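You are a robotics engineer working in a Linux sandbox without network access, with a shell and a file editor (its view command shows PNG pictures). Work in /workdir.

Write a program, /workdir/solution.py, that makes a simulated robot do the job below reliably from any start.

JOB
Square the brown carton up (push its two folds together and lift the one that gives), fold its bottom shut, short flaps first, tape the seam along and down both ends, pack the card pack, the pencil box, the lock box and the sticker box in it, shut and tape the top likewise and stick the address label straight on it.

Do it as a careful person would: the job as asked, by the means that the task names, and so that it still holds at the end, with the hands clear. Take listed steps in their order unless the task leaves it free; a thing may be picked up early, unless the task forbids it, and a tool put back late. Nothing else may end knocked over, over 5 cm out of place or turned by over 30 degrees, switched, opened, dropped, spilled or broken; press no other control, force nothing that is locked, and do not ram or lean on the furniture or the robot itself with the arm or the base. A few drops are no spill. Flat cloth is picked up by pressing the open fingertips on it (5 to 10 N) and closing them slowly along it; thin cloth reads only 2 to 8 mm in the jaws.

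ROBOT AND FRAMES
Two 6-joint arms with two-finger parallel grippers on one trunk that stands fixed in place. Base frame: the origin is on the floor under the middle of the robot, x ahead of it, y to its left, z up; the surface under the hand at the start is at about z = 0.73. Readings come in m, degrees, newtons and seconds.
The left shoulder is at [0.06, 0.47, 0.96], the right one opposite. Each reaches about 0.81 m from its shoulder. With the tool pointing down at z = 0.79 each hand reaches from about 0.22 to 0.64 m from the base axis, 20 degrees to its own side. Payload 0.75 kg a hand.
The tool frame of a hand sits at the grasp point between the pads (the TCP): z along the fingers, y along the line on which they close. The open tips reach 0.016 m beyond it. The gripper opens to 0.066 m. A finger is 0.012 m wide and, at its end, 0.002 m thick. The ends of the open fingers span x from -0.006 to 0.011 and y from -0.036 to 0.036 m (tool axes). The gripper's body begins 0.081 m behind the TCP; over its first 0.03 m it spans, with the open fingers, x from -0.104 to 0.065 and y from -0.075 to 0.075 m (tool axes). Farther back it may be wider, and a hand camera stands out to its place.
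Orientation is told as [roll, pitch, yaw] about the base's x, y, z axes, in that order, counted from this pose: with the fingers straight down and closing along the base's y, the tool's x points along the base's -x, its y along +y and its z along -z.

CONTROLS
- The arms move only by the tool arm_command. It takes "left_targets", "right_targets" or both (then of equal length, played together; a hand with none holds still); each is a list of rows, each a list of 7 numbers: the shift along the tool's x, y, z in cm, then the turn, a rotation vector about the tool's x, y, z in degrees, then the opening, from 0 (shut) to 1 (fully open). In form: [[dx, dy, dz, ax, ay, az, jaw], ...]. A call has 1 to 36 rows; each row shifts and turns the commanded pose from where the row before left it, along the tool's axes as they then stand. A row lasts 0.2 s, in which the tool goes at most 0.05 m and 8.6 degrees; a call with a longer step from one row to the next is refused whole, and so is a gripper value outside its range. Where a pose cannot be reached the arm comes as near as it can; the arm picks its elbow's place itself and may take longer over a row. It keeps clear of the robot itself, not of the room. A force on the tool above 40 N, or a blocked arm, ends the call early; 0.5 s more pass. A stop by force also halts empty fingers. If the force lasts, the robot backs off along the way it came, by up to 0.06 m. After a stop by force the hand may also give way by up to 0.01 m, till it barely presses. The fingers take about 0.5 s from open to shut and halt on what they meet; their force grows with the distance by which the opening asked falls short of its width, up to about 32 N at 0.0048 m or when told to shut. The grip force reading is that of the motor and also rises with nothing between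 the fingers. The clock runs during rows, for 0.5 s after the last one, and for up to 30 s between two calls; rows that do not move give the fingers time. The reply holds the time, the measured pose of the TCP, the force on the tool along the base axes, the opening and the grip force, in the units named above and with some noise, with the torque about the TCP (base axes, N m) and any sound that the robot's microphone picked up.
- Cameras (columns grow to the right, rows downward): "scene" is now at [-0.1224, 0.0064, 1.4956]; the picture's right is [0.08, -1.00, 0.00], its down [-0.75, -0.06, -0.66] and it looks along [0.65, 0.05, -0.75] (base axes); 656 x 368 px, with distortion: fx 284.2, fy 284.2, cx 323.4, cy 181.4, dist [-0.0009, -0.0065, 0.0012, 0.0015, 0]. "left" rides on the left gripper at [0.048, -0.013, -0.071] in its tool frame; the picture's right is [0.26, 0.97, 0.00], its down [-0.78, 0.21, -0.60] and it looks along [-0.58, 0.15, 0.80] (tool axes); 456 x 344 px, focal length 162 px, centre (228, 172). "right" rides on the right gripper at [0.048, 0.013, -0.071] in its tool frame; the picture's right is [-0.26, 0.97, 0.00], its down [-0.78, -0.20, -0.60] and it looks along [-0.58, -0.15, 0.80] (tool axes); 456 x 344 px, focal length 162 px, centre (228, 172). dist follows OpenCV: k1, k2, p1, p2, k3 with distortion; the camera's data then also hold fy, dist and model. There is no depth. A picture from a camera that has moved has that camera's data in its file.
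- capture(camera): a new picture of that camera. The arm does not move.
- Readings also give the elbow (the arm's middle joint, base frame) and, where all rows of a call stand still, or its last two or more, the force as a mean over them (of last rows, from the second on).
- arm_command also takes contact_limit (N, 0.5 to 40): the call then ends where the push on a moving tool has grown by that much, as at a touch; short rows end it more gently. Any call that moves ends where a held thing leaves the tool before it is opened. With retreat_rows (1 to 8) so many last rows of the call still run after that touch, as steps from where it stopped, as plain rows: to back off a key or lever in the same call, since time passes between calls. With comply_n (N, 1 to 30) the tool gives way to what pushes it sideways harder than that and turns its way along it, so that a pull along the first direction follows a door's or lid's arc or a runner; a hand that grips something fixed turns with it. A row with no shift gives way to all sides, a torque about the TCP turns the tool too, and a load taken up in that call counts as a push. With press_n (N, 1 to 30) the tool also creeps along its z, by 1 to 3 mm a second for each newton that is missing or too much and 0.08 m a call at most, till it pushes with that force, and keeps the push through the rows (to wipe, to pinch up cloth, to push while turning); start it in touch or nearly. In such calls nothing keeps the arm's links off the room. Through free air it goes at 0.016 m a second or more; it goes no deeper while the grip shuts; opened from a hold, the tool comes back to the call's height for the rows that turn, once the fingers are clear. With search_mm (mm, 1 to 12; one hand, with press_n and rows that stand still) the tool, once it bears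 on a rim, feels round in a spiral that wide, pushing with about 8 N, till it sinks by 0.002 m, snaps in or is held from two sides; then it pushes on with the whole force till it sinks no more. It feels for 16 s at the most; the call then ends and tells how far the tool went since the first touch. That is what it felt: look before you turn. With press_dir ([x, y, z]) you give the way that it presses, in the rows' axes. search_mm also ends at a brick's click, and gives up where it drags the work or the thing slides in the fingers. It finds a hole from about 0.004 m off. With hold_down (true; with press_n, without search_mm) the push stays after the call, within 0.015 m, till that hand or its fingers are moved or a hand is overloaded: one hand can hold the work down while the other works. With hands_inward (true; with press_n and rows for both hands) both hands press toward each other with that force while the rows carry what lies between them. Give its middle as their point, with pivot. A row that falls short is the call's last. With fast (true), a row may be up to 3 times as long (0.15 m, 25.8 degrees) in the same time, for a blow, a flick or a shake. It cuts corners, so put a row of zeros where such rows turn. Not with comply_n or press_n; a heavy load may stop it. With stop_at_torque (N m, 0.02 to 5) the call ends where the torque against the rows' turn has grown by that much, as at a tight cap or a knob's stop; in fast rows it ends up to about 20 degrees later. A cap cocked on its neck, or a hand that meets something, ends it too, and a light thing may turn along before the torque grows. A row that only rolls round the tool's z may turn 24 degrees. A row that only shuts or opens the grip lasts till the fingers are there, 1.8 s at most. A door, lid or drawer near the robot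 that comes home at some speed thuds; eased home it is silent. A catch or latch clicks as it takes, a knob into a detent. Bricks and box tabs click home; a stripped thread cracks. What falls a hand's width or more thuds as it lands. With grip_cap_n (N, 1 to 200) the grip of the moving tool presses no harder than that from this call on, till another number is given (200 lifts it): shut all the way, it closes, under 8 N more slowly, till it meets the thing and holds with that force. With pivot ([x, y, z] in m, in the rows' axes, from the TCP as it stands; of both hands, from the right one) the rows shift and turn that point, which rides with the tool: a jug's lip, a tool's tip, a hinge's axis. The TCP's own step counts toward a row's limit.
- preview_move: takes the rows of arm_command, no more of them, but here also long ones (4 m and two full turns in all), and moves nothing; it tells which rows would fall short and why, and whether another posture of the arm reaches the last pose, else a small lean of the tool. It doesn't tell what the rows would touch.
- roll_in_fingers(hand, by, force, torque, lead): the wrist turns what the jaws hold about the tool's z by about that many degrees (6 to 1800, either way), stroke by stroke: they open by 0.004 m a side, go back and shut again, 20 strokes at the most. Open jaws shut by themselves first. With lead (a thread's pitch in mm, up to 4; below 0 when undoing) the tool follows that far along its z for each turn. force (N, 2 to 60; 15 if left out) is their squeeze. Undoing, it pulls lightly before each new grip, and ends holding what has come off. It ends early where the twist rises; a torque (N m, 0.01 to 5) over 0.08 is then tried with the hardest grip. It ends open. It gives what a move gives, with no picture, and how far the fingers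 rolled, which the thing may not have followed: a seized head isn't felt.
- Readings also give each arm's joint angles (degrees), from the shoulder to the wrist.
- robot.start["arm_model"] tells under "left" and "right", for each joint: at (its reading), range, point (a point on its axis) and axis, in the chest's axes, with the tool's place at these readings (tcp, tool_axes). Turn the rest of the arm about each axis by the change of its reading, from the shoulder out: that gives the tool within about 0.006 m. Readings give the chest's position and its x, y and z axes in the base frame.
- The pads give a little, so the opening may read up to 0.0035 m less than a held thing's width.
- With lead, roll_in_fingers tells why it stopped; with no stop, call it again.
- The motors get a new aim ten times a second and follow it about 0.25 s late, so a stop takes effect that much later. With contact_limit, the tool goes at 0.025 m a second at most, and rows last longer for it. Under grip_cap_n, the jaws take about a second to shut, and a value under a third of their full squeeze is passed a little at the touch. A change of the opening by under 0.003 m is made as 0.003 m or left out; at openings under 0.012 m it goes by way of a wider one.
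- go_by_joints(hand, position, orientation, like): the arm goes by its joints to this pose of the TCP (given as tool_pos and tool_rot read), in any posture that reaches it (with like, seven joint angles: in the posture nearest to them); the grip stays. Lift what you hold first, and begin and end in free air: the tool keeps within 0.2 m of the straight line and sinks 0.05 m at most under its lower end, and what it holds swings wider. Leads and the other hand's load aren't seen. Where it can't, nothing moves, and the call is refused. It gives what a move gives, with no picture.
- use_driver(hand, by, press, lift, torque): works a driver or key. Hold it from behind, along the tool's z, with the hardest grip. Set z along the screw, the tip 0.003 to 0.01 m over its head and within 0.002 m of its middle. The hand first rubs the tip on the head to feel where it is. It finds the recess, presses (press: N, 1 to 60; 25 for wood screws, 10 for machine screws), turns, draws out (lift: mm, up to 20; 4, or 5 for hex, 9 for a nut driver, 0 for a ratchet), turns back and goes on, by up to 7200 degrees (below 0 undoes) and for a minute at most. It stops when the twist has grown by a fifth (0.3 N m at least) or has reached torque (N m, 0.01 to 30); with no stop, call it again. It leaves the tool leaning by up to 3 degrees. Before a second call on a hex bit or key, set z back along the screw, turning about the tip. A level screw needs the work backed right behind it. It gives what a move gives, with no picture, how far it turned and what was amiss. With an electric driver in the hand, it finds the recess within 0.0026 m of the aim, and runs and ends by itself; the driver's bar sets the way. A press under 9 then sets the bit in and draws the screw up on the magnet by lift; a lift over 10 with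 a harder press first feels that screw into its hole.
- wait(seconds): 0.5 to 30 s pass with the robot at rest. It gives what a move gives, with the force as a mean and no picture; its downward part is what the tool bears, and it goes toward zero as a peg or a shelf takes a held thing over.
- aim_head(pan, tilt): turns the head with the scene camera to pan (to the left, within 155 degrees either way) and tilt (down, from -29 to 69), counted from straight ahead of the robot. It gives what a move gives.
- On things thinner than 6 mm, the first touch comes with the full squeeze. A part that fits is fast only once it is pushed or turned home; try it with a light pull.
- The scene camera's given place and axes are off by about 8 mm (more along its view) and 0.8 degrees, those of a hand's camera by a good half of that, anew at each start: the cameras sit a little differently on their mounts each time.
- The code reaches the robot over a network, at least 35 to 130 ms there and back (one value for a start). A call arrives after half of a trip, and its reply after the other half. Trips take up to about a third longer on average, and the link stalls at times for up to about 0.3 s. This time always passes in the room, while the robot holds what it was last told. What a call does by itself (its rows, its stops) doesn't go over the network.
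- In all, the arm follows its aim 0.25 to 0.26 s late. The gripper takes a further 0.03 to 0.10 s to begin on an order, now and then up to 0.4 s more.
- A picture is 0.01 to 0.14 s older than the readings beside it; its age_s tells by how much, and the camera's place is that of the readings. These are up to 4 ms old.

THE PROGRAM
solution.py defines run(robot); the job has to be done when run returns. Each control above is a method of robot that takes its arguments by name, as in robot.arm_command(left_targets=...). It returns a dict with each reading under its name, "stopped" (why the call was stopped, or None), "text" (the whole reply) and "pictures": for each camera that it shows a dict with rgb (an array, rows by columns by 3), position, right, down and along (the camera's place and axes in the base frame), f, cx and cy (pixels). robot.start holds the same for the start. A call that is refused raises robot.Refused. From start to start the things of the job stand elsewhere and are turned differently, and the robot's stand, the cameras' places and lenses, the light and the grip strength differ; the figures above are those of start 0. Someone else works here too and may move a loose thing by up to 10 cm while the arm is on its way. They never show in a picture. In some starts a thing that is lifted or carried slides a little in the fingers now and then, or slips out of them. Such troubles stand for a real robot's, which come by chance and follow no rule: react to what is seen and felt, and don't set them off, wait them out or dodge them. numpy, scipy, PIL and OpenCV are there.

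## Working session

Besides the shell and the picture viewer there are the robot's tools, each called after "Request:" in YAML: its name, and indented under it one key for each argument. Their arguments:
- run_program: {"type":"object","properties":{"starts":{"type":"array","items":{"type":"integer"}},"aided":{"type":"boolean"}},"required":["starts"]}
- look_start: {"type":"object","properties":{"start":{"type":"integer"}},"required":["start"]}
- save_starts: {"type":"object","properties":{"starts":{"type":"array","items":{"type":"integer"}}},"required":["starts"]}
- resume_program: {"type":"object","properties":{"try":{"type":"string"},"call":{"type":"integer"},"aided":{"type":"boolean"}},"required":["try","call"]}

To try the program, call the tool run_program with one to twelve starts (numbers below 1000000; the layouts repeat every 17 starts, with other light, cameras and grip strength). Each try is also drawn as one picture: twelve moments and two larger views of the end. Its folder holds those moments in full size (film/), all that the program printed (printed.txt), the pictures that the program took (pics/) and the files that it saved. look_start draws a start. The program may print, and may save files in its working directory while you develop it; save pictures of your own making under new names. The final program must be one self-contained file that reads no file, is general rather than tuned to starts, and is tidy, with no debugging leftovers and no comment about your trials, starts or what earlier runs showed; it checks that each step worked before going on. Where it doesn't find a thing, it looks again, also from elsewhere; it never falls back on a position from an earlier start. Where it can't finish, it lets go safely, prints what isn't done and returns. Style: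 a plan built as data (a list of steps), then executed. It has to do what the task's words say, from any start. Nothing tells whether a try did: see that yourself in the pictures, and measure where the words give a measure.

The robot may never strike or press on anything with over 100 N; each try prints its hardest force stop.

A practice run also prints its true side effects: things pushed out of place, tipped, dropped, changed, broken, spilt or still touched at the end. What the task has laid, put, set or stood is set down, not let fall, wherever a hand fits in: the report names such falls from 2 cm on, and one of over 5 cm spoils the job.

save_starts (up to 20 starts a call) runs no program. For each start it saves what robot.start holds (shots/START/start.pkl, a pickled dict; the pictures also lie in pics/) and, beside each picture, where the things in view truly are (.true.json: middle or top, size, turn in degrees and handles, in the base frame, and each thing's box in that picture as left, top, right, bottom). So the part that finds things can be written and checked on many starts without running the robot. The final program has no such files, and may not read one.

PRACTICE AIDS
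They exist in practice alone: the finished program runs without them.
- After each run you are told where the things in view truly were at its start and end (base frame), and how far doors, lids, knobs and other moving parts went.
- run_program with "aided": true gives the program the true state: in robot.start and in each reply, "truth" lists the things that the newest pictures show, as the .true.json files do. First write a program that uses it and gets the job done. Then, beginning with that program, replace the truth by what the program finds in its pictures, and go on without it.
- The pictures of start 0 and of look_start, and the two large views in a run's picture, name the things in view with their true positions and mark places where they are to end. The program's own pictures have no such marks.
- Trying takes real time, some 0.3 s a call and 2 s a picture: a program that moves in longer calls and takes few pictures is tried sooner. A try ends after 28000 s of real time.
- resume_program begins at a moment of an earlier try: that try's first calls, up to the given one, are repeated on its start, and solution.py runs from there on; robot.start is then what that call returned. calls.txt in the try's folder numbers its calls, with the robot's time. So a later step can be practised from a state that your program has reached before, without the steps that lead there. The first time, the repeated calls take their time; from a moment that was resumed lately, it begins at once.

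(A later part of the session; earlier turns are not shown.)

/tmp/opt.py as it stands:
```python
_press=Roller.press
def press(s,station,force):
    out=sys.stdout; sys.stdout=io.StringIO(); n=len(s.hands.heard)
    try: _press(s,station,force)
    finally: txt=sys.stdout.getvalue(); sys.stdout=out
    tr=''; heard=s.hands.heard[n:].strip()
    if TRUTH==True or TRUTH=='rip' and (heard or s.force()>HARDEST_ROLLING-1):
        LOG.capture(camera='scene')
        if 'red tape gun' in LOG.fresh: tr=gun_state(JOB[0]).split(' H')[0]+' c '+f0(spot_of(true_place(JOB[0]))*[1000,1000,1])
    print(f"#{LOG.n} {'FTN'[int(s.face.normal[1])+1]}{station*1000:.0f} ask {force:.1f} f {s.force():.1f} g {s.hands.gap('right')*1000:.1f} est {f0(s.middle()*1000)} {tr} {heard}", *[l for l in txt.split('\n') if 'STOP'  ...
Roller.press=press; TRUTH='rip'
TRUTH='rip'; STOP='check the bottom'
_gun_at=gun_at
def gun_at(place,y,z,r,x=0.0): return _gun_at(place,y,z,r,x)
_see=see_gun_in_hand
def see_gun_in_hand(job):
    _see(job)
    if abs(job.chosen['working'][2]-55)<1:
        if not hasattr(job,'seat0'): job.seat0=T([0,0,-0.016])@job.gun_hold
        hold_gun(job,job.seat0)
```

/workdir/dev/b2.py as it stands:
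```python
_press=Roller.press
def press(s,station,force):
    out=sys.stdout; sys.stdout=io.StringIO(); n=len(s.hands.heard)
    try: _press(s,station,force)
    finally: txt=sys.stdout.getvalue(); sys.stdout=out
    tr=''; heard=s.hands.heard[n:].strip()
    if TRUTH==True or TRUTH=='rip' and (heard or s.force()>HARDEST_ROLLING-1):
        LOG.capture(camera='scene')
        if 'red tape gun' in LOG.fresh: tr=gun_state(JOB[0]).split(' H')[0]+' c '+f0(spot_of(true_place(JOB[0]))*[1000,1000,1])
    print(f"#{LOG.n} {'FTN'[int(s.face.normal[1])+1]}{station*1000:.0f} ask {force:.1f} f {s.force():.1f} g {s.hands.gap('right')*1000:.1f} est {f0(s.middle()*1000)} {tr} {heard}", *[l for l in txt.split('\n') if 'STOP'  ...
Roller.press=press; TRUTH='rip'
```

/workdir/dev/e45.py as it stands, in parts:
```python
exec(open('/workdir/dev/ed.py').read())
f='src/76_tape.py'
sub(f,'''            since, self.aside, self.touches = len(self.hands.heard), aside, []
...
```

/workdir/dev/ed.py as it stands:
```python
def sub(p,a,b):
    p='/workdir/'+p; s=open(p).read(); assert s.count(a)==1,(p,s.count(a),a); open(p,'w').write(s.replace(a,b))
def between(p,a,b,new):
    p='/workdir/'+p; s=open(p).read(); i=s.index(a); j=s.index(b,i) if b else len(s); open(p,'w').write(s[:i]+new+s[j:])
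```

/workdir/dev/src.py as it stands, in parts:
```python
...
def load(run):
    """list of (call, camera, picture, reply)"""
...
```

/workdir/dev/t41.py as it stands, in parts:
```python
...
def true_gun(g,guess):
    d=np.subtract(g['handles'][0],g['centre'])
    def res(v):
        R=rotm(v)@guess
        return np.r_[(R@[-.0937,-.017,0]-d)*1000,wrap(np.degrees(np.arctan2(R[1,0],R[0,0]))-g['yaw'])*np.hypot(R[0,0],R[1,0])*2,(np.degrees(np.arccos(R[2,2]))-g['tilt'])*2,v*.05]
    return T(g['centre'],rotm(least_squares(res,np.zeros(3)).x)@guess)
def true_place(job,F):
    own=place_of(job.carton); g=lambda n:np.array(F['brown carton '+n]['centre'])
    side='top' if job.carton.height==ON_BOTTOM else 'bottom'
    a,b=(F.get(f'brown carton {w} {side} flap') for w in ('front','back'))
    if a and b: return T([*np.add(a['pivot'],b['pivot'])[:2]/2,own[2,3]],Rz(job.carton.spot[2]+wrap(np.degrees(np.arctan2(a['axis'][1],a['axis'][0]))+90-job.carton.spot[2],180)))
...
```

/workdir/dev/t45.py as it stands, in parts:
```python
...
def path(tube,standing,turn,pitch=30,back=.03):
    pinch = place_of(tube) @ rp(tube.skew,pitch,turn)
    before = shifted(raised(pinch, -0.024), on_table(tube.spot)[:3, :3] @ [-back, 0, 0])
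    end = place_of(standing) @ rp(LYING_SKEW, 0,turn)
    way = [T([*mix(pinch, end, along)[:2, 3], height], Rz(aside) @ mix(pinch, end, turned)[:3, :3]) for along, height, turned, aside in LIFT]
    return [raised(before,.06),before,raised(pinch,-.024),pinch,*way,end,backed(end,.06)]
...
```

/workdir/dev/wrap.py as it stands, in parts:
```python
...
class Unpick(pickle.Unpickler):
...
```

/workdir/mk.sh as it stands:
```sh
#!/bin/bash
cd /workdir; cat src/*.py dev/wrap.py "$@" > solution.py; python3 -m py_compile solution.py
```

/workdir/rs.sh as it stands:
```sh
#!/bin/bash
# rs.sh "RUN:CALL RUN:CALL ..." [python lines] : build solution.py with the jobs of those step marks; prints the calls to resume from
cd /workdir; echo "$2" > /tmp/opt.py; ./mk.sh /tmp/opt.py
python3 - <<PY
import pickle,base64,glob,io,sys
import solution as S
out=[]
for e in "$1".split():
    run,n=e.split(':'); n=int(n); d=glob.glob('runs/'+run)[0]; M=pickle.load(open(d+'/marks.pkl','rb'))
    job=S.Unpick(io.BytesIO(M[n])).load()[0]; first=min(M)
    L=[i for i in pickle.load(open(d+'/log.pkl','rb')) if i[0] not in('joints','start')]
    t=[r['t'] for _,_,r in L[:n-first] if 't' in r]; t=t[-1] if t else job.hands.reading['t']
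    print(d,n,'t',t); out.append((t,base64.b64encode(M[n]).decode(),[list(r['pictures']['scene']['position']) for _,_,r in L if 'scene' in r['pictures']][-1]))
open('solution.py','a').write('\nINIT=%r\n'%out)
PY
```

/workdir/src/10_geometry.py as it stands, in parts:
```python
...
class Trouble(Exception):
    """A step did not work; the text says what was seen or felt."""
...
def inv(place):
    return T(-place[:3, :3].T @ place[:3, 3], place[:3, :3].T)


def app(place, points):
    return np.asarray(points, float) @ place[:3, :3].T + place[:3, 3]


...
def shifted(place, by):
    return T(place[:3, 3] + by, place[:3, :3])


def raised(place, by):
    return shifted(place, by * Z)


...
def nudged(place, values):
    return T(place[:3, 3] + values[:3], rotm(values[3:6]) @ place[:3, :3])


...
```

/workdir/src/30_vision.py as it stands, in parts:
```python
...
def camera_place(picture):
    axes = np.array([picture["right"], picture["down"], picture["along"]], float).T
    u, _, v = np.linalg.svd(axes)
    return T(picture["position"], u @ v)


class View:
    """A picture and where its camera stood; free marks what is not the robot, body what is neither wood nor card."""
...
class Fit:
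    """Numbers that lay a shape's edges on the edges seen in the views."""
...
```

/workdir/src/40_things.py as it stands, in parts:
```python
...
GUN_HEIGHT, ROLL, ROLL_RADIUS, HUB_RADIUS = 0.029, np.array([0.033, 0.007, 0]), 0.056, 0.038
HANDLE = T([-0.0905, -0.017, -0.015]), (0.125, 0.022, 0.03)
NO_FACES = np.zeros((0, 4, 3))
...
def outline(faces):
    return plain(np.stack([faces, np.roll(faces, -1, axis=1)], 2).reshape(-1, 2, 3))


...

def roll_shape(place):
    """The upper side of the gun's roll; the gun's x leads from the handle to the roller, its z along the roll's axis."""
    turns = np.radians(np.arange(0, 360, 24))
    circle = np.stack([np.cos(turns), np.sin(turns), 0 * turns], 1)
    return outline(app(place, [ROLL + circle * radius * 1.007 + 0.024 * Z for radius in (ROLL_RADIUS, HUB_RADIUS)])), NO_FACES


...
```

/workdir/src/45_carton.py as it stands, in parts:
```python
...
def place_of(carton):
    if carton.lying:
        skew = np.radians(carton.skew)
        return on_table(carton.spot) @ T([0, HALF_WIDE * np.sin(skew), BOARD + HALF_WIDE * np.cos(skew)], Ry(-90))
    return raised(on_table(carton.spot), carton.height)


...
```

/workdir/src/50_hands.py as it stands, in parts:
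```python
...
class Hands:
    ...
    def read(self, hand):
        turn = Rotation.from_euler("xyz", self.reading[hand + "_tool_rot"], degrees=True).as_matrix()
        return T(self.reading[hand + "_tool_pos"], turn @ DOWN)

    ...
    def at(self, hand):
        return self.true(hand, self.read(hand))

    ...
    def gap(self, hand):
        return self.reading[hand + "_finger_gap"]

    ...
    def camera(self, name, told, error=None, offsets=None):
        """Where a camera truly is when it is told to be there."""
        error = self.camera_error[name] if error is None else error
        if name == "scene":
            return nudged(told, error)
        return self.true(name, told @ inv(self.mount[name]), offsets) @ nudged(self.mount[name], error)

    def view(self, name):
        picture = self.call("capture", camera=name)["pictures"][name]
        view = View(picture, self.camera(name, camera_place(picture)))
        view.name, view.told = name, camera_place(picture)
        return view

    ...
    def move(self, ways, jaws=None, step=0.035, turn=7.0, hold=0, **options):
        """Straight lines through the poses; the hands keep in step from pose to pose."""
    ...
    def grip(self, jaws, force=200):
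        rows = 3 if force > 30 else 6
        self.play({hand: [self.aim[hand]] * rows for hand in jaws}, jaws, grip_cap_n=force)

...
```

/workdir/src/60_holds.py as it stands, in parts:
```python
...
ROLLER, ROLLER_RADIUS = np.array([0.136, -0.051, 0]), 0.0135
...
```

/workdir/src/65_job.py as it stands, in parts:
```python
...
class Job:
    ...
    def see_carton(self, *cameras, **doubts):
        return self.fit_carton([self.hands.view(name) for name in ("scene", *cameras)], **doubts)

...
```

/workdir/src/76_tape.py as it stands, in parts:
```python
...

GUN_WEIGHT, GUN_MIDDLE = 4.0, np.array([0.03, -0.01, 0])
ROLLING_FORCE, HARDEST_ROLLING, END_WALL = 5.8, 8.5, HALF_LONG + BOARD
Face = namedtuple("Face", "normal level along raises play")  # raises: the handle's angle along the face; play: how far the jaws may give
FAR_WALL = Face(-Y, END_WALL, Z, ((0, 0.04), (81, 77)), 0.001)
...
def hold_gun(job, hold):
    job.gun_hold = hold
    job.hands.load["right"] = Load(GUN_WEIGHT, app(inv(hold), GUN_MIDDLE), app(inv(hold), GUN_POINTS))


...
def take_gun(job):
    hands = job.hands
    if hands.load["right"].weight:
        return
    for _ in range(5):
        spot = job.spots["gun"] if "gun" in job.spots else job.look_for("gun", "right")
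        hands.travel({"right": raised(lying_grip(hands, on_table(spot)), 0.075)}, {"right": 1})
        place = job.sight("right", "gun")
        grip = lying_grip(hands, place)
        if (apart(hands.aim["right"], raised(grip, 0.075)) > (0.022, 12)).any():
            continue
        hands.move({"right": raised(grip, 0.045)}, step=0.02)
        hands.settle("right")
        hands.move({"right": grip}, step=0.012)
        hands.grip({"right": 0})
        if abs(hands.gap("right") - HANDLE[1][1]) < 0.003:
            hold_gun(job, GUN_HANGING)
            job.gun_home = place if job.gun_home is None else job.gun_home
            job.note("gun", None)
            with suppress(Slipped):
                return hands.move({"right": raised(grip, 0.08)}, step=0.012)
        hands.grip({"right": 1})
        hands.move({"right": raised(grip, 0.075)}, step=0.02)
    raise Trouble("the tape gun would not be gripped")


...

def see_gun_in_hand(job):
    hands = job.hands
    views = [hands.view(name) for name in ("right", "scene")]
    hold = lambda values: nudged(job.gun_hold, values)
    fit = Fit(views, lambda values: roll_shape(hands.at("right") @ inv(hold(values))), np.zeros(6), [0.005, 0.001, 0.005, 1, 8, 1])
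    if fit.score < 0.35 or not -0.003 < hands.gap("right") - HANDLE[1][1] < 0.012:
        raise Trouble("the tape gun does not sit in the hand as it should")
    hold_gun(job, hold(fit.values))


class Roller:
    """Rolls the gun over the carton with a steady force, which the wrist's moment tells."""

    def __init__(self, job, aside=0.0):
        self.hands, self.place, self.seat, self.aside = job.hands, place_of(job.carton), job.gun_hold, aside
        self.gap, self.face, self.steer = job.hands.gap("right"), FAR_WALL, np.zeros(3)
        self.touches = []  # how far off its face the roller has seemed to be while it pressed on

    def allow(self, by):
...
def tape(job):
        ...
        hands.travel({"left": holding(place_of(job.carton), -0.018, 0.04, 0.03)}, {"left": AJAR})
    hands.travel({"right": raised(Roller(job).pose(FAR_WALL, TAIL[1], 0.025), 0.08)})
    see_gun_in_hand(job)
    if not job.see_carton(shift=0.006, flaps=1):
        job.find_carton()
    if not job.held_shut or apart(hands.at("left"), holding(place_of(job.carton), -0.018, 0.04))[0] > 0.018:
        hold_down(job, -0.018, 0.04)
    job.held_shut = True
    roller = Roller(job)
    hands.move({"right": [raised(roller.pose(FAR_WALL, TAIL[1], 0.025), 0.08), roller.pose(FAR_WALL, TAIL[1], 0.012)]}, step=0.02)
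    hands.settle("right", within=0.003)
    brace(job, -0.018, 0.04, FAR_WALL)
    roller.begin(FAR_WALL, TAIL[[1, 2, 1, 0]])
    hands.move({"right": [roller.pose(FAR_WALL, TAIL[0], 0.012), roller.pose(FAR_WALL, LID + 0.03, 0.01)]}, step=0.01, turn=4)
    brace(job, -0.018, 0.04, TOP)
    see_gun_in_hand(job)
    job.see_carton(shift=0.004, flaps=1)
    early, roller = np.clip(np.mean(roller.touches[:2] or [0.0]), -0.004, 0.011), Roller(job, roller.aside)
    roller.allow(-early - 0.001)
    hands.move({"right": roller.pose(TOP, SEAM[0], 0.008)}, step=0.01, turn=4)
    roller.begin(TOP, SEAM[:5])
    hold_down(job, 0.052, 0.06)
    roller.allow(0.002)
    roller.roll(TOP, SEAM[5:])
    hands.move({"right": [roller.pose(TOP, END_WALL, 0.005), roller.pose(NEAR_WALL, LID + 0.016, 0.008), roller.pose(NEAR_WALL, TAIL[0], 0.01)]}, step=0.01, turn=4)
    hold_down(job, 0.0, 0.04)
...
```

View /workdir/v/a.png

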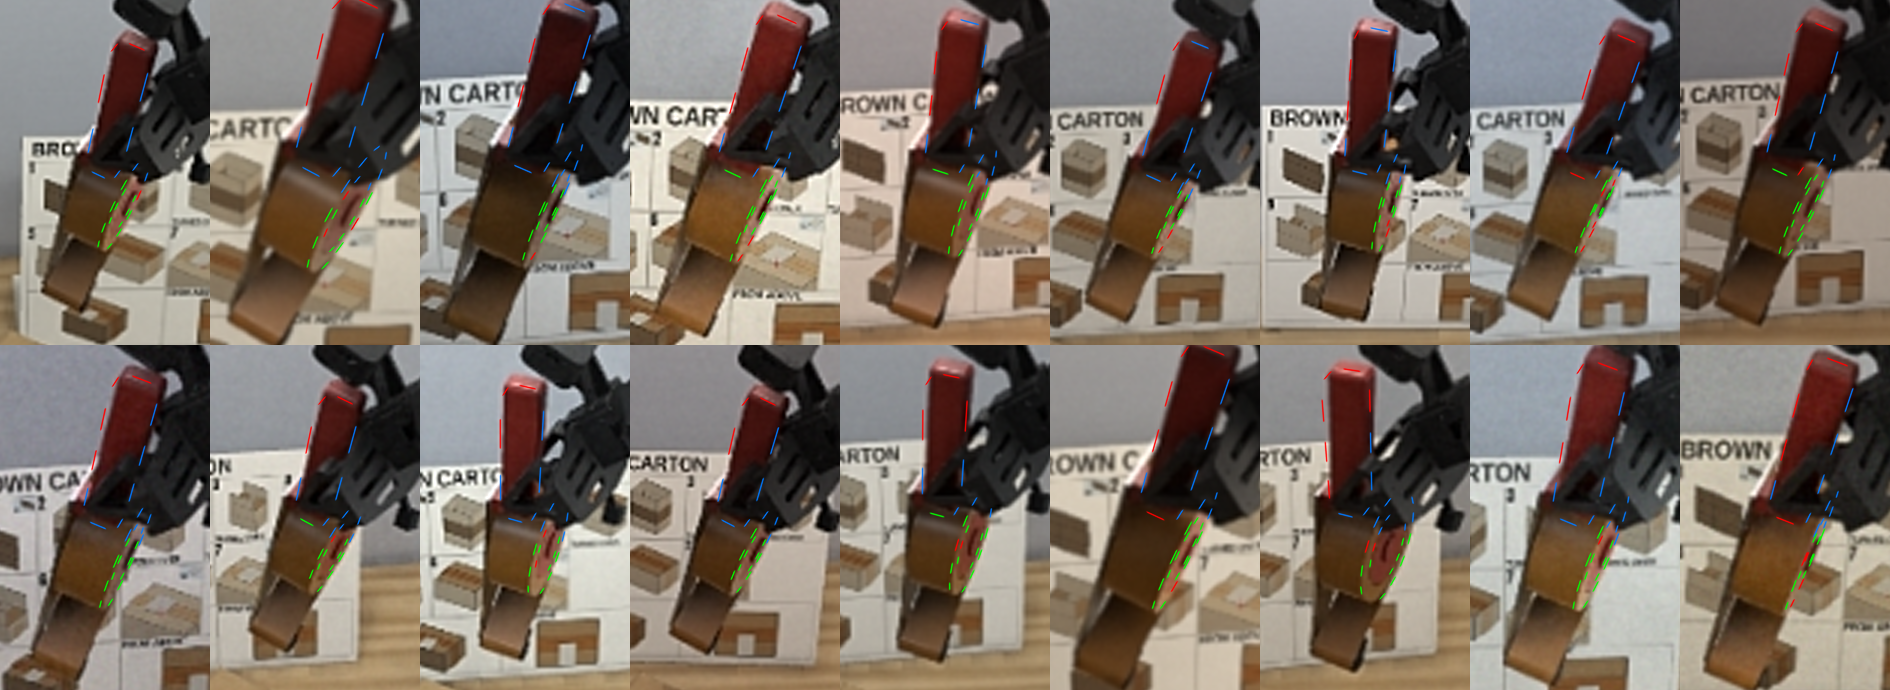

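```bash
cd /workdir && cat > dev/e46.py <<'E'
exec(open('/workdir/dev/ed.py').read())
sub('src/40_things.py','''def roll_shape(place):''','''def roll_shape(place, corners=15):''')
sub('src/40_things.py','''    turns = np.radians(np.arange(0, 360, 24))
    circle = np.stack([np.cos(turns), np.sin(turns), 0 * turns], 1)
    return outline(app(place, [ROLL + circle * radius * 1.007 + 0.024 * Z for radius in (ROLL_RADIUS, HUB_RADIUS)])), NO_FACES''',
'''    turns = np.linspace(0, 2 * np.pi, corners, endpoint=False)
    circle = np.stack([np.cos(turns), np.sin(turns), 0 * turns], 1) / np.sinc(1 / corners)
    return outline(app(place, [ROLL + circle * radius + 0.024 * Z for radius in (ROLL_RADIUS, HUB_RADIUS)])), NO_FACES''')
f='src/76_tape.py'
between(f,'def see_gun_in_hand(job):','class Roller:','''def see_gun_in_hand(job):
    """Takes down how the gun sits in the fingers; gives how far the arm has to aim aside for it to run on the seam."""
    hands = job.hands
    gun = lambda values: hands.at("right") @ inv(nudged(job.gun_hold, values))
    seat = Fit([hands.view("right")], lambda values: roll_shape(gun(values), 30), np.zeros(6), [0.005, 0.001, 0.005, 1.5, 8, 1.5])
    if seat.score < 0.4 or not -0.003 < hands.gap("right") - HANDLE[1][1] < 0.012:
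        raise Trouble("the tape gun does not sit in the hand as it should")
    error = Fit([hands.view("scene")], lambda shift: roll_shape(shifted(gun(seat.values), shift)), np.zeros(3), [0.006] * 3)
    hold_gun(job, nudged(job.gun_hold, seat.values))
    return 0.001 - error.values @ place_of(job.carton)[:3, 0] * (error.score > 0.35)


''')
sub(f,'''    see_gun_in_hand(job)
    if not job.see_carton(shift=0.006''','''    aside = see_gun_in_hand(job)
    if not job.see_carton(shift=0.006''')
sub(f,'''    roller = Roller(job)
''','''    roller = Roller(job, aside)
''')
sub(f,'''    see_gun_in_hand(job)
    job.see_carton(shift=0.004, flaps=1)
''','''    aside = see_gun_in_hand(job) + roller.aside - aside
    job.see_carton(shift=0.004, flaps=1)
''')
sub(f,'''Roller(job, roller.aside)''','''Roller(job, aside)''')
sub(f,'''        hands.grip({"right": 0})
        if abs(hands.gap("right") - HANDLE[1][1]) < 0.003:''','''        hands.grip({"right": 0}, SAGGING_GRIP)
        if abs(hands.gap("right") - HANDLE[1][1]) < 0.003:''')
sub(f,'''                return hands.move({"right": raised(grip, 0.08)}, step=0.012)
''','''                hands.move({"right": raised(grip, 0.045)}, step=0.012)
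                hands.grip({"right": 0})
                return hands.move({"right": raised(grip, 0.08)}, step=0.012)
''')
sub(f,'''GUN_WEIGHT, GUN_MIDDLE = 4.0, np.array([0.03, -0.01, 0])
''','''GUN_WEIGHT, GUN_MIDDLE = 4.0, np.array([0.03, -0.01, 0])
SAGGING_GRIP = 18  # lifted with so little squeeze, the gun sags till its handle's tail rests against the hand
''')
E
cat dev/ed.py; python3 dev/e46.py; sed -n '/^def see_gun_in_hand/,/^class Roller/p' src/76_tape.py | tail -5; grep -n "^== .*tape gun" runs/129_start84/log.txt runs/135_start90/log.txt runs/128_start66/log.txt; cat > dev/t49.py <<'E'
import sys; sys.path.insert(0,'/workdir/dev')
from t41 import *
import t41
def mk(job,x):
    i,c,p,r=x; v=View(p,job.hands.camera(c,camera_place(p))); v.name,v.told,v.reply=c,camera_place(p),r; return v
R=[]
for run,side,job,looks in Unpick(open('/tmp/tapes.pkl','rb')).load():
    for look in looks[:2]:
        job.hands.reading=look[0][3]; V=[mk(job,x) for x in look]; hands=job.hands; it=iter(V); hands.view=lambda n:next(it)
        hold=lambda values: nudged(job.gun_hold, values)
        old=hold(Fit(V[:2], lambda values: roll_shape(hands.at("right") @ inv(hold(values))), np.zeros(6), [0.005, 0.001, 0.005, 1, 8, 1]).values)
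        aside=see_gun_in_hand(job); job.see_carton(shift=.005,flaps=1)
        F={t['name']:t for v in V for t in v.reply['truth']}; P=place_of(job.carton); Pt=true_place(job,F)
        G=hands.at('right')@inv(job.gun_hold); Gt=true_gun(F['red tape gun'],G[:3,:3])
        err=lambda G:((app(inv(Pt),app(Gt,ROLLER))-app(inv(P),app(G,ROLLER)))*1000)
        R.append([*err(hands.at('right')@inv(old)),*(err(G)+[aside*1000,0,0])])
R=np.array(R); print(np.nanmean(R,0),np.nanstd(R,0),np.nanmin(R,0),np.nanmax(R,0),sep='\n')
E
python3 dev/t49.py
```

```text
def sub(p,a,b):
    p='/workdir/'+p; s=open(p).read(); assert s.count(a)==1,(p,s.count(a),a); open(p,'w').write(s.replace(a,b))
def between(p,a,b,new):
    p='/workdir/'+p; s=open(p).read(); i=s.index(a); j=s.index(b,i) if b else len(s); open(p,'w').write(s[:i]+new+s[j:])
    hold_gun(job, nudged(job.gun_hold, seat.values))
    return 0.001 - error.values @ place_of(job.carton)[:3, 0] * (error.score > 0.35)


class Roller:
runs/129_start84/log.txt:116:== 142 [8] take the tape gun
runs/129_start84/log.txt:326:== 386 [21] take the tape gun again
runs/135_start90/log.txt:129:== 162 [8] take the tape gun
runs/135_start90/log.txt:344:== 414 [21] take the tape gun again
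runs/128_start66/log.txt:138:== 173 [8] take the tape gun
runs/128_start66/log.txt:378:== 454 [21] take the tape gun again
[-0.165  8.845  9.901 -0.672 11.846 11.535]
[2.327 3.03  2.195 2.529 3.159 2.141]
[-6.628 -1.568  5.052 -6.081  2.093  7.533]
[ 5.011 16.783 17.043  5.407 22.813 17.092]
```

```bash
cd /workdir && for v in "1, 8, 1" "1.5, 8, 0.6" "0.7, 8, 0.5"; do sed -i -E "s/np.zeros\(6\), \[0.005, 0.001, 0.005, [0-9.]+, 8, [0-9.]+\]/np.zeros(6), [0.005, 0.001, 0.005, $v]/" src/76_tape.py; echo $v; python3 dev/t49.py; done
```

```text
1, 8, 1
[-0.006  8.061  9.526 -0.22   9.867 10.795]
[2.327 2.753 1.898 2.503 2.71  1.909]
[-6.596 -1.656  5.05  -6.235  0.431  7.109]
[ 5.202 13.378 15.183  5.375 18.114 15.899]
1.5, 8, 0.6
[0.238 7.046 8.973 0.458 7.164 9.734]
[2.428 2.911 1.726 2.559 2.312 1.679]
[-6.6   -2.056  5.035 -6.448 -0.562  5.692]
[ 5.241 13.195 13.671  6.15  13.296 14.265]
0.7, 8, 0.5Traceback (most recent call last):
  File "/workdir/dev/t49.py", line 12, in <module>
    aside=see_gun_in_hand(job); job.see_carton(shift=.005,flaps=1)
  File "/workdir/src/76_tape.py", line 74, in see_gun_in_hand
    raise Trouble("the tape gun does not sit in the hand as it should")
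src.Trouble: the tape gun does not sit in the hand as it should
```

```bash
cd /workdir && sed -i -E "s/np.zeros\(6\), \[0.005, 0.001, 0.005, [0-9.]+, 8, [0-9.]+\]/np.zeros(6), [0.005, 0.001, 0.005, 1.5, 8, 0.8]/; s/if seat.score < 0.4 or/if seat.score < 0.3 or/" src/76_tape.py; python3 dev/t49.py; ./rs.sh "135_start90:162 129_start84:142 128_start66:173" "$(cat dev/b2.py)
TRUTH=True; STOP='check the bottom'"
```

```text
[ 0.151  7.552  9.247  0.01   8.73  10.358]
[2.36  2.759 1.761 2.447 2.338 1.773]
[-6.613 -1.977  5.044 -6.42   0.08   6.854]
[ 5.1   13.193 13.672  5.148 14.268 14.817]
runs/135_start90 162 t 324.6
runs/129_start84 142 t 289.3
runs/128_start66 173 t 327.5
```

Request:
resume_program:
  try: "135_start90"
  call: 162
  aided: true

```text
start 90: the program ran to its end; ended at 437 s after 92 calls; force stops 0; side effects: none; picture: runs/142_start90/film.png
truly, at the start (base frame, m): card pack middle [0.358, 0.052, 0.742], turned -109.0 degrees; brown carton inside top [0.397, -0.175, 0.808], turned -90.0 degrees; pencil box middle [0.478, 0.019, 0.739], turned 134.0 degrees; lock box middle [0.33, 0.179, 0.746], turned 126.0 degrees; sticker box middle [0.502, 0.18, 0.744], turned 69.0 degrees; address label middle [0.58, 0.06, 0.806], turned -90.0 degrees; brown carton left wall middle [0.437, -0.145, 0.738], turned to 2.0 degrees (shut 90.0, open 0.0); brown carton left bottom flap middle [0.357, -0.145, 0.738], turned to 0.0 degrees (shut 90.0, open 0.0); brown carton front bottom flap middle [0.353, -0.175, 0.732], turned to 0.0 degrees (shut 90.0, open 0.0); brown carton back wall middle [0.437, -0.325, 0.741], turned to 178.0 degrees (shut 90.0, open 0.0); brown carton back bottom flap middle [0.353, -0.325, 0.741],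 turned to 0.0 degrees (shut 90.0, open 0.0); brown carton left top flap middle [0.517, -0.145, 0.738], turned to 0.0 degrees (shut 90.0, open 0.0); brown carton front top flap middle [0.521, -0.175, 0.732], turned to 0.0 degrees (shut 90.0, open 0.0); brown carton back top flap middle [0.521, -0.325, 0.741], turned to 0.0 degrees (shut 90.0, open 0.0); red tape gun middle [0.456, -0.576, 0.759], turned 10.0 degrees; label feeder middle [0.633, 0.06, 0.767], turned -90.0 degrees
truly, at the end (base frame, m): brown carton middle [0.328, -0.169, 0.851], turned -34.0 degrees; card pack middle [0.615, 0.22, 0.742], turned 0.0 degrees; brown carton inside top [0.37, -0.106, 0.891], turned -34.0 degrees; pencil box middle [0.419, 0.205, 0.739], turned 90.0 degrees; lock box middle [0.509, 0.264, 0.746], turned 1.0 degrees; sticker box middle [0.502, 0.18, 0.744], turned 69.0 degrees; address label middle [0.58, 0.06, 0.806], turned -90.0 degrees; red tape gun middle [0.454, -0.565, 0.759], turned 10.0 degrees; yellow t-shirt middle [0.48, -1.006, 0.762], its own corners (two of the hem, then the upper outer ends) [[0.401, -1.01, 0.731], [0.473, -1.001, 0.731], [0.529, -1.104, 0.731], [0.425, -0.929, 0.731]], the middle of its top edge [0.564, -1.028, 0.735], 21% lying open; brown carton front top flap middle [0.328, -0.169, 0.768], turned to -0.1 degrees (shut 90.0, open 0.0); brown carton back wall middle [0.418, -0.045, 0.851], turned to 92.4 degrees (shut 90.0, open 0.0); brown carton left wall middle [0.284, -0.048, 0.851], turned to 87.6 degrees (shut 90.0, open 0.0); brown carton left bottom flap middle [0.315, -0.07, 0.893], turned to 90.0 degrees (shut 90.0, open 0.0)
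truly, parts that move: brown carton left wall turns from 90 (shut) to 0 (open) degrees: 2 at the start, 2 to 135 on the way, 87.6 at the end; brown carton left bottom flap turns from 90 (shut) to 0 (open) degrees: 0 at the start, -3.6 to 111.8 on the way, 90 at the end; brown carton front bottom flap turns from 90 (shut) to 0 (open) degrees: 0 at the start, -13.1 to 90.3 on the way, 90.3 at the end; brown carton back wall turns from 90 (shut) to 0 (open) degrees: 178 at the start, 45 to 178 on the way, 92.4 at the end; brown carton back bottom flap turns from 90 (shut) to 0 (open) degrees: 0 at the start, -14.2 to 90.3 on the way, 90.3 at the end; brown carton left top flap turns from 90 (shut) to 0 (open) degrees: 0 at the start, 0 to 0 on the way, -0 at the end; brown carton front top flap turns from 90 (shut) to 0 (open) degrees: 0 at the start, -0.1 to 7.5 on the way, -0.1 at the end; brown carton back top flap turns from 90 (shut) to 0 (open) degrees: 0 at the start, -2.2 to 4.9 on the way, 0.3 at the end
```

Request:
resume_program:
  try: "129_start84"
  call: 142
  aided: true

```text
start 84: the program ran to its end; ended at 391 s after 89 calls; force stops 0; side effects: none; picture: runs/143_start84/film.png
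truly, at the start (base frame, m): brown carton middle [0.415, -0.104, 0.732], turned -102.0 degrees; card pack middle [0.267, 0.075, 0.742], turned -86.0 degrees; brown carton inside top [0.376, -0.096, 0.808], turned -102.0 degrees; pencil box middle [0.305, 0.257, 0.739], turned 88.0 degrees; lock box middle [0.425, 0.158, 0.746], turned 114.0 degrees; sticker box middle [0.503, 0.262, 0.744], turned -9.0 degrees; address label middle [0.546, 0.105, 0.806], turned -104.0 degrees; brown carton left bottom flap middle [0.342, -0.059, 0.738], turned to 0.0 degrees (shut 90.0, open 0.0); brown carton front bottom flap middle [0.333, -0.087, 0.732], turned to 0.0 degrees (shut 90.0, open 0.0); brown carton left wall middle [0.421, -0.075, 0.738], turned to 2.0 degrees (shut 90.0, open 0.0); brown carton back bottom flap middle [0.303, -0.234, 0.741], turned to 0.0 degrees (shut 90.0, open 0.0); brown carton left top flap middle [0.499, -0.091, 0.738], turned to 0.0 degrees (shut 90.0, open 0.0); brown carton back wall middle [0.385, -0.251, 0.741], turned to 178.0 degrees (shut 90.0, open 0.0); label feeder middle [0.598, 0.093, 0.767], turned -104.0 degrees; brown carton front top flap middle [0.497, -0.121, 0.732], turned to 0.0 degrees (shut 90.0, open 0.0); brown carton back top flap middle [0.467, -0.268, 0.741], turned to 0.0 degrees (shut 90.0, open 0.0)
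truly, at the end (base frame, m): brown carton middle [0.306, -0.165, 0.851], turned -41.0 degrees; card pack middle [0.589, 0.264, 0.742], turned -90.0 degrees; brown carton inside top [0.357, -0.107, 0.891], turned -41.0 degrees; pencil box middle [0.305, 0.257, 0.739], turned 88.0 degrees; lock box middle [0.395, 0.276, 0.746], turned 0.0 degrees; sticker box middle [0.503, 0.262, 0.744], turned -9.0 degrees; address label middle [0.546, 0.105, 0.806], turned -104.0 degrees; red tape gun middle [0.456, -0.529, 0.759], turned -11.0 degrees; brown carton front top flap middle [0.306, -0.165, 0.768], turned to 0.1 degrees (shut 90.0, open 0.0); brown carton front bottom flap middle [0.331, -0.136, 0.897], turned to 90.3 degrees (shut 90.0, open 0.0); brown carton left wall middle [0.279, -0.038, 0.851], turned to 87.6 degrees (shut 90.0, open 0.0); yellow t-shirt middle [0.43, -0.956, 0.762], its own corners (two of the hem, then the upper outer ends) [[0.351, -0.96, 0.731], [0.423, -0.951, 0.731], [0.479, -1.054, 0.731], [0.375, -0.879, 0.731]], the middle of its top edge [0.514, -0.978, 0.735], 21% lying open; brown carton left bottom flap middle [0.307, -0.065, 0.893], turned to 90.0 degrees (shut 90.0, open 0.0); label feeder middle [0.598, 0.093, 0.767], turned -104.0 degrees; brown carton back wall middle [0.412, -0.053, 0.851], turned to 92.4 degrees (shut 90.0, open 0.0)
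truly, parts that move: brown carton left bottom flap turns from 90 (shut) to 0 (open) degrees: 0 at the start, -1.1 to 111 on the way, 90 at the end; brown carton front bottom flap turns from 90 (shut) to 0 (open) degrees: 0 at the start, -12.5 to 90.3 on the way, 90.3 at the end; brown carton left wall turns from 90 (shut) to 0 (open) degrees: 2 at the start, 2 to 135 on the way, 87.6 at the end; brown carton back bottom flap turns from 90 (shut) to 0 (open) degrees: 0 at the start, -12.9 to 90.3 on the way, 90.3 at the end; brown carton left top flap turns from 90 (shut) to 0 (open) degrees: 0 at the start, -0.1 to 0 on the way, -0.1 at the end; brown carton back wall turns from 90 (shut) to 0 (open) degrees: 178 at the start, 45 to 178 on the way, 92.4 at the end; brown carton front top flap turns from 90 (shut) to 0 (open) degrees: 0 at the start, 0 to 9.5 on the way, 0.1 at the end; brown carton back top flap turns from 90 (shut) to 0 (open) degrees: 0 at the start, -1.8 to 2.5 on the way, 1.4 at the end
```

```bash
cd /workdir; for r in 142_start90 143_start84; do sed -n '/take the tape gun$/,/put the gun back/p' runs/$r/log.txt | grep -E "^#[0-9]+ [FTN]-?[0-9]|TRUE|Trouble|take_gun" | sed -E 's/ c [-0-9,]+//' | cut -c1-150; done
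```

```text
#163 331s take_gun:travel r 407,-608,831 e -1,-0,-1 F 1,0,2 g 65.7 | 
#165 332s take_gun:move r 417,-596,792 e -3,-1,-2 F -4,1,4 g 65.7 | 
#166 333s take_gun:settle r 420,-595,793 e 1,0,-1 F -4,3,1 g 65.7 | 
#167 335s take_gun:move r 421,-594,749 e 1,1,1 F -4,2,4 g 65.7 | 
#168 338s take_gun:grip r 422,-596,748 e 2,-1,-1 F -3,-0,2 g 22.4 | 
#169 340s take_gun:move r 420,-594,793 e 1,1,-1 F 4,-2,-9 g 21.8 | 
#170 341s take_gun:grip r 420,-594,793 e 0,1,-1 F 4,-2,-10 g 21.8 | 
#171 343s take_gun:move r 420,-594,827 e 0,1,-2 F -2,-1,-8 g 21.8 | 
   TRUE  BBF=90 FBF=87 FTF=4 LBF=90 LW=87 |roller -280,-447,-52 t 18 gz -11,56 H -38,-19,-13 -2,-49,1 M 0.11
#181 F14 ask 4.0 f 3.8 g 21.8 est 7,-130,11 |roller -4,-124,24 t 81 gz 5,-1 
#183 F14 ask 5.0 f 5.0 g 22.1 est 5,-133,11 |roller -8,-122,23 t 81 gz 2,0 rip
#185 F-7 ask 5.5 f 4.8 g 22.4 est 8,-134,-3 |roller -5,-123,9 t 82 gz 2,-0 rip
#187 F14 ask 6.1 f 5.1 g 22.8 est 5,-135,10 |roller -3,-123,22 t 82 gz 4,-0 rip
#189 F36 ask 6.1 f 5.4 g 23.1 est 5,-135,32 |roller -4,-123,43 t 80 gz 4,0 rip
#197 T-99 ask 4.0 f 2.1 g 21.8 est 5,-93,59 |roller -5,-88,67 t 59 gz 2,0 
#199 T-99 ask 5.0 f 3.8 g 21.8 est 10,-94,55 |roller -0,-89,63 t 59 gz -0,0 rip
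#201 T-81 ask 6.0 f 8.9 g 21.8 est 10,-87,55 |roller -1,-82,63 t 57 gz 1,0 rip
#203 T-63 ask 4.1 f 5.9 g 21.8 est 9,-64,55 |roller -0,-61,64 t 56 gz 1,-1 rip
#205 T-45 ask 4.1 f 6.2 g 21.8 est 9,-48,55 |roller -1,-43,63 t 56 gz 1,0 rip
#207 T-27 ask 3.8 f 6.4 g 21.8 est 9,-28,55 |roller -1,-25,63 t 55 gz 0,0 rip
#211 T-9 ask 4.0 f 6.6 g 21.8 est 9,-11,56 |roller 0,-0,63 t 55 gz -3,-1 rip
#213 T9 ask 3.5 f 5.8 g 21.8 est 8,10,56 |roller -4,19,63 t 54 gz -3,-0 rip
#215 T27 ask 3.5 f 6.5 g 21.8 est 9,27,56 |roller -3,36,62 t 54 gz -3,-1 rip
#217 T45 ask 3.0 f 5.6 g 21.8 est 9,45,56 |roller -4,54,62 t 51 gz -3,-1 rip
#219 T63 ask 3.1 f 4.8 g 21.8 est 9,62,57 |roller -4,73,62 t 48 gz -3,-1 rip
#221 T81 ask 3.7 f 7.1 g 21.8 est 9,79,58 |roller 1,87,63 t 44 gz 1,-1 rip
#223 T99 ask 3.0 f 1.4 g 21.8 est 8,105,56 |roller -1,117,54 t 43 gz 1,-1 rip
#229 N36 ask 4.0 f 1.3 g 21.8 est 7,121,36 |roller 1,129,35 t 32 gz 3,0 
#231 N36 ask 5.0 f 1.6 g 21.8 est 10,114,34 |roller 4,123,32 t 32 gz 2,-0 
#233 N36 ask 6.0 f 3.5 g 21.8 est 10,113,34 |roller 2,121,32 t 33 gz 2,0 rip
#235 N14 ask 7.0 f 3.0 g 22.1 est 11,112,11 |roller 1,122,10 t 36 gz 2,-0 
#237 N14 ask 8.0 f 6.5 g 22.8 est 12,117,5 |roller 1,123,8 t 37 gz 2,0 rip
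#239 N-7 ask 7.6 f 5.2 g 23.4 est 9,117,-3 |roller -2,124,0 t 38 gz 2,1 
#241 N-7 ask 8.6 f 9.4 g 23.8 est 9,117,-3 |roller -3,123,0 t 37 gz 3,1 
   TRUE  BBF=90 FBF=90 LBF=90 LW=88 |roller -16,152,137 t 56 gz -5,1 H -40,-17,-11 1,-48,6 M 0.26
#143 295s take_gun:travel r 412,-530,831 e 1,0,-1 F 1,1,1 g 65.8 | 
#145 297s take_gun:move r 413,-529,802 e -1,-0,-0 F 1,0,2 g 65.8 | 
#146 298s take_gun:move r 414,-529,757 e 0,-0,-0 F -2,1,3 g 65.8 | 
#147 302s take_gun:grip r 415,-530,757 e 1,-1,-0 F -3,0,4 g 23.2 | 
#148 303s take_gun:move r 413,-531,801 e -0,-2,-1 F 3,-1,-8 g 21.9 | 
#149 304s take_gun:grip r 413,-531,802 e -1,-2,-1 F 4,1,-8 g 21.6 | 
#150 306s take_gun:move r 415,-530,836 e 1,-1,-2 F 0,2,-6 g 21.6 | 
   TRUE  BBF=90 FBF=87 FTF=5 LBF=90 LW=87 |roller -217,-487,-55 t 17 gz -9,55 H -38,-16,-2 1,-51,0 M 0.13
#160 F14 ask 4.0 f 4.4 g 21.9 est 1,-132,11 |roller 1,-122,19 t 82 gz -1,-1 rip
#162 F-7 ask 4.8 f 4.4 g 21.9 est 1,-127,-7 |roller 2,-123,-0 t 83 gz 2,-1 rip
#164 F14 ask 5.7 f 4.8 g 22.3 est -2,-128,8 |roller 3,-123,15 t 80 gz 2,-2 rip
#166 F36 ask 6.3 f 6.3 g 22.8 est -1,-132,32 |roller 6,-123,39 t 78 gz 4,-3 rip
#174 T-99 ask 4.0 f 3.6 g 21.6 est 3,-93,62 |roller 5,-93,66 t 58 gz -1,-1 
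#176 T-99 ask 5.0 f 7.7 g 21.6 est 7,-92,58 |roller 7,-94,63 t 58 gz -3,-0 rip
#178 T-81 ask 3.9 f 8.4 g 21.6 est 4,-87,58 |roller 2,-89,63 t 56 gz -2,-0 
#180 T-63 ask 4.0 f 7.6 g 21.6 est 3,-65,58 |roller 1,-66,63 t 56 gz -2,0 rip
#182 T-45 ask 3.0 f 5.1 g 21.6 est 1,-46,58 |roller -1,-48,63 t 55 gz -2,-0 rip
#184 T-27 ask 3.4 f 6.0 g 21.6 est 2,-27,58 |roller -1,-27,63 t 55 gz -2,-0 rip
#188 T-9 ask 4.0 f 7.0 g 21.6 est 1,-7,58 |roller -5,-5,62 t 55 gz -2,-0 rip
#190 T9 ask 3.3 f 6.8 g 21.6 est 2,10,58 |roller -3,11,63 t 54 gz -2,-0 rip
#192 T27 ask 3.0 f 6.5 g 21.6 est 2,27,58 |roller -5,31,62 t 54 gz -5,-1 rip
#194 T45 ask 3.0 f 5.4 g 21.6 est 1,45,58 |roller -8,48,63 t 51 gz -6,-0 rip
#196 T63 ask 3.3 f 6.2 g 21.6 est 1,63,58 |roller -9,67,62 t 48 gz -5,-1 rip
#198 T81 ask 3.1 f 5.8 g 21.6 est 2,82,58 |roller -4,84,62 t 45 gz -1,-1 rip
#200 T99 ask 3.1 f 5.2 g 21.6 est 2,100,59 |roller -4,101,63 t 41 gz -1,-1 rip
#206 N36 ask 4.0 f 1.4 g 21.6 est 3,127,38 |roller -2,127,39 t 32 gz -0,0 
#208 N36 ask 5.0 f 1.5 g 21.6 est 2,121,31 |roller -3,122,31 t 32 gz -0,0 
#210 N36 ask 6.0 f 3.6 g 21.9 est 2,121,30 |roller -3,123,29 t 35 gz -1,-0 rip
#212 N14 ask 7.0 f 2.7 g 22.1 est 2,121,14 |roller -5,123,15 t 35 gz -2,1 
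#214 N14 ask 8.0 f 6.7 g 22.1 est 2,120,15 |roller -5,123,14 t 36 gz -2,1 
#216 N14 ask 9.0 f 6.0 g 22.5 est 1,121,10 |roller -3,122,11 t 36 gz -3,1 
#218 N14 ask 10.0 f 9.7 g 23.0 est 3,124,14 |roller -2,122,17 t 37 gz -2,1 
#220 N-7 ask 9.3 f 7.5 g 23.2 est 4,123,-0 |roller -4,123,3 t 37 gz -3,1 rip
   TRUE  BBF=90 FBF=90 LBF=90 LW=88 |roller -24,152,130 t 58 gz -8,1 H -42,-17,-10 2,-53,7 M 0.22
```

```bash
cd /workdir && python3 - <<'E'
import re,glob,collections,numpy as np
D=collections.defaultdict(list)
for f in sorted(glob.glob('runs/1[0-4]*/log.txt')):
    if '141_' in f: continue
    txt=open(f).read(); P=collections.defaultdict(list)
    for m in re.finditer(r'#\d+ ([FTN]-?\d+) ask [\d.]+ f (-?[\d.]+) g [\d.]+ est (-?\d+),\S+ \|roller (-?\d+),\S+ t \S+ gz (-?\d+),(-?\d+)',txt):
        P[m[1]].append((int(m[4]),int(m[5]),float(m[2])))
    if len(P)>14:
        print(f[5:16],' '.join('%3d'%P[k][-1][0] for k in P))
        for k in P: D[k].append(P[k][-1])
for k in D: print(k,len(D[k]),np.mean(D[k],0).round(1),np.std(D[k],0).round(1))
E
```

```text
101_start14  -5  -5  -4  -6  -4  -3  -4  -7  -9 -13  -9  -2  -2  -4 -10  -5  -8  -7
102_start14  -6  -9  -8  -9  -1  -4   2   1   5   2  -1  -5  -8  -1   2   0  -1  -9  -8  -8  -3
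103_start14   7   7   1   8   6   5   6   7   8   2   5   5   5   5   6   5   1  -2
106_start0/   6   4   5   7   4   4   3   4   4   0   0  -2  -5  -5   3   5   8   9
106_start1/  -4  -1  -2   2  -1  -1  -2  -3  -3  -6  -6  -8  -9 -12  -4  -4  -4 -13
106_start14 -13  -8 -14 -11 -10 -10  -7  -6  -7  -5  -1   0  -1   2   4   6   6   3
106_start5/  72  68  74  80  79  73  73  74  73  74  76  75 -14 -15  -7 -10 -12 -13
112_start43 -19  -8 -25 -18 -22 -10 -12 -16 -14 -16 -17 -20 -24 -27 -29 -29
122_start54   1   5   2   5   0   0   1   0  -1  -4  -6  -9  -9  -4  -3  -3  -7  -9
123_start60  -3   2  -4  -3  -4  -6  -4  -4  -3  -4  -6  -4  -4  -5  -3   2  -3  -6
124_start63   0   6   0   3  -5  -4  -3  -4  -7  -7 -10 -13 -14 -15  -7  -4  -3  -8
140_start88   1   4   3   3   1   0   0   2  -3  -3  -4  -6  -1  -1  -1  -1   0  -4
142_start90  -3  -5  -4   0  -1   0  -1  -1   0  -4  -3  -4  -4   1  -1   2   1  -3
143_start84   3   2   6   7   2   1  -1  -1  -5  -3  -5  -8  -9  -4  -4  -3  -2  -4
T60 2 [-7.  -0.5  3.2] [2.  4.5 3. ]
T70 1 [-5.   0.   6.7] [0. 0. 0.]
T80 1 [-4.   1.   6.6] [0. 0. 0.]
T90 2 [-3.5 -0.5  6.2] [2.5 0.5 0.4]
N30 2 [-1.  11.   4.9] [3.  9.  1.9]
N18 1 [-3.  20.   2.4] [0. 0. 0.]
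N6 1 [-4.  21.   0.7] [0. 0. 0.]
T72 2 [-3.5  1.   2.3] [3.5 0.  5. ]
T84 1 [-9.   1.  -1.2] [0. 0. 0.]
T96 1 [-13.    1.   -0.4] [0. 0. 0.]
T108 1 [-9.  2.  0.] [0. 0. 0.]
T68 2 [-3.5 -2.   5.6] [1.5 3.  0.2]
T78 1 [-2.   0.   6.7] [0. 0. 0.]
T88 1 [-4.   1.   6.9] [0. 0. 0.]
T98 1 [-10.    2.   -0.7] [0. 0. 0.]
T76 1 [-5.   0.   7.8] [0. 0. 0.]
T87 1 [-8.   1.   5.3] [0. 0. 0.]
T97 1 [-7.   1.   0.6] [0. 0. 0.]
T50 1 [-6.  -5.   5.5] [0. 0. 0.]
T71 1 [-8.  -5.   6.3] [0. 0. 0.]
T81 13 [-6.8 -1.4  6.4] [8.4 2.7 0.9]
T92 1 [-1.   1.   6.6] [0. 0. 0.]
T102 1 [-4.   1.   6.5] [0. 0. 0.]
N20 1 [1.  3.  8.5] [0. 0. 0.]
N10 1 [5.  2.  6.3] [0. 0. 0.]
N0 1 [2.  2.  7.1] [0. 0. 0.]
T56 1 [-1.   0.   6.4] [0. 0. 0.]
T79 1 [-8.  -5.   5.5] [0. 0. 0.]
T62 1 [2.  1.  5.7] [0. 0. 0.]
T82 1 [-1.   1.   6.6] [0. 0. 0.]
T91 1 [-9.  -5.   6.8] [0. 0. 0.]
T74 1 [-8.  -3.   5.8] [0. 0. 0.]
T83 1 [-8.  -3.   6.3] [0. 0. 0.]
T93 1 [-3.   1.   6.1] [0. 0. 0.]
F19 1 [7.  3.  8.8] [0. 0. 0.]
F-1 1 [7.  3.  4.6] [0. 0. 0.]
F38 1 [1. 3. 7.] [0. 0. 0.]
T-99 12 [6.9 0.6 5.2] [23.3  2.4  1.9]
T-81 12 [4.1 0.5 8.9] [23.7  1.8  1.8]
T-63 12 [4.3 0.3 7.9] [21.2  1.9  4.2]
T-45 12 [4.4 0.  8.3] [21.1  2.   6.3]
T-27 12 [4.3 0.1 7.9] [21.7  2.1  6. ]
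T-9 12 [ 3.5 -1.3  8. ] [21.6  3.   6.1]
T9 12 [ 2.  -1.5  8.5] [22.1  3.   6.5]
T27 12 [ 1.9 -2.9  7.8] [22.9  3.2  7.2]
T45 12 [ 0.5 -2.6  8.2] [23.3  3.   6.9]
T63 12 [-7.4 -2.2  6.1] [7.3 3.2 0.8]
T99 12 [-3.8  0.5  5.5] [8.5 1.6 1.5]
N38 1 [ 5.  -3.   3.8] [0. 0. 0.]
N19 1 [1.  2.  9.1] [0. 0. 0.]
N-1 1 [-2.   1.   6.8] [0. 0. 0.]
F14 11 [3.7 2.3 5.7] [22.6  2.3  1.3]
F-7 11 [6.3 2.  5.2] [20.1  1.7  0.9]
F36 11 [3.7 1.9 6.6] [23.8  3.6  1.5]
N36 11 [-3.5  0.7  3.6] [9.2 2.1 2.5]
N14 10 [-1.6  0.5  6.6] [5.5 2.  2.4]
N-7 10 [-4.8  1.1  7. ] [6.5 2.3 2. ]
```

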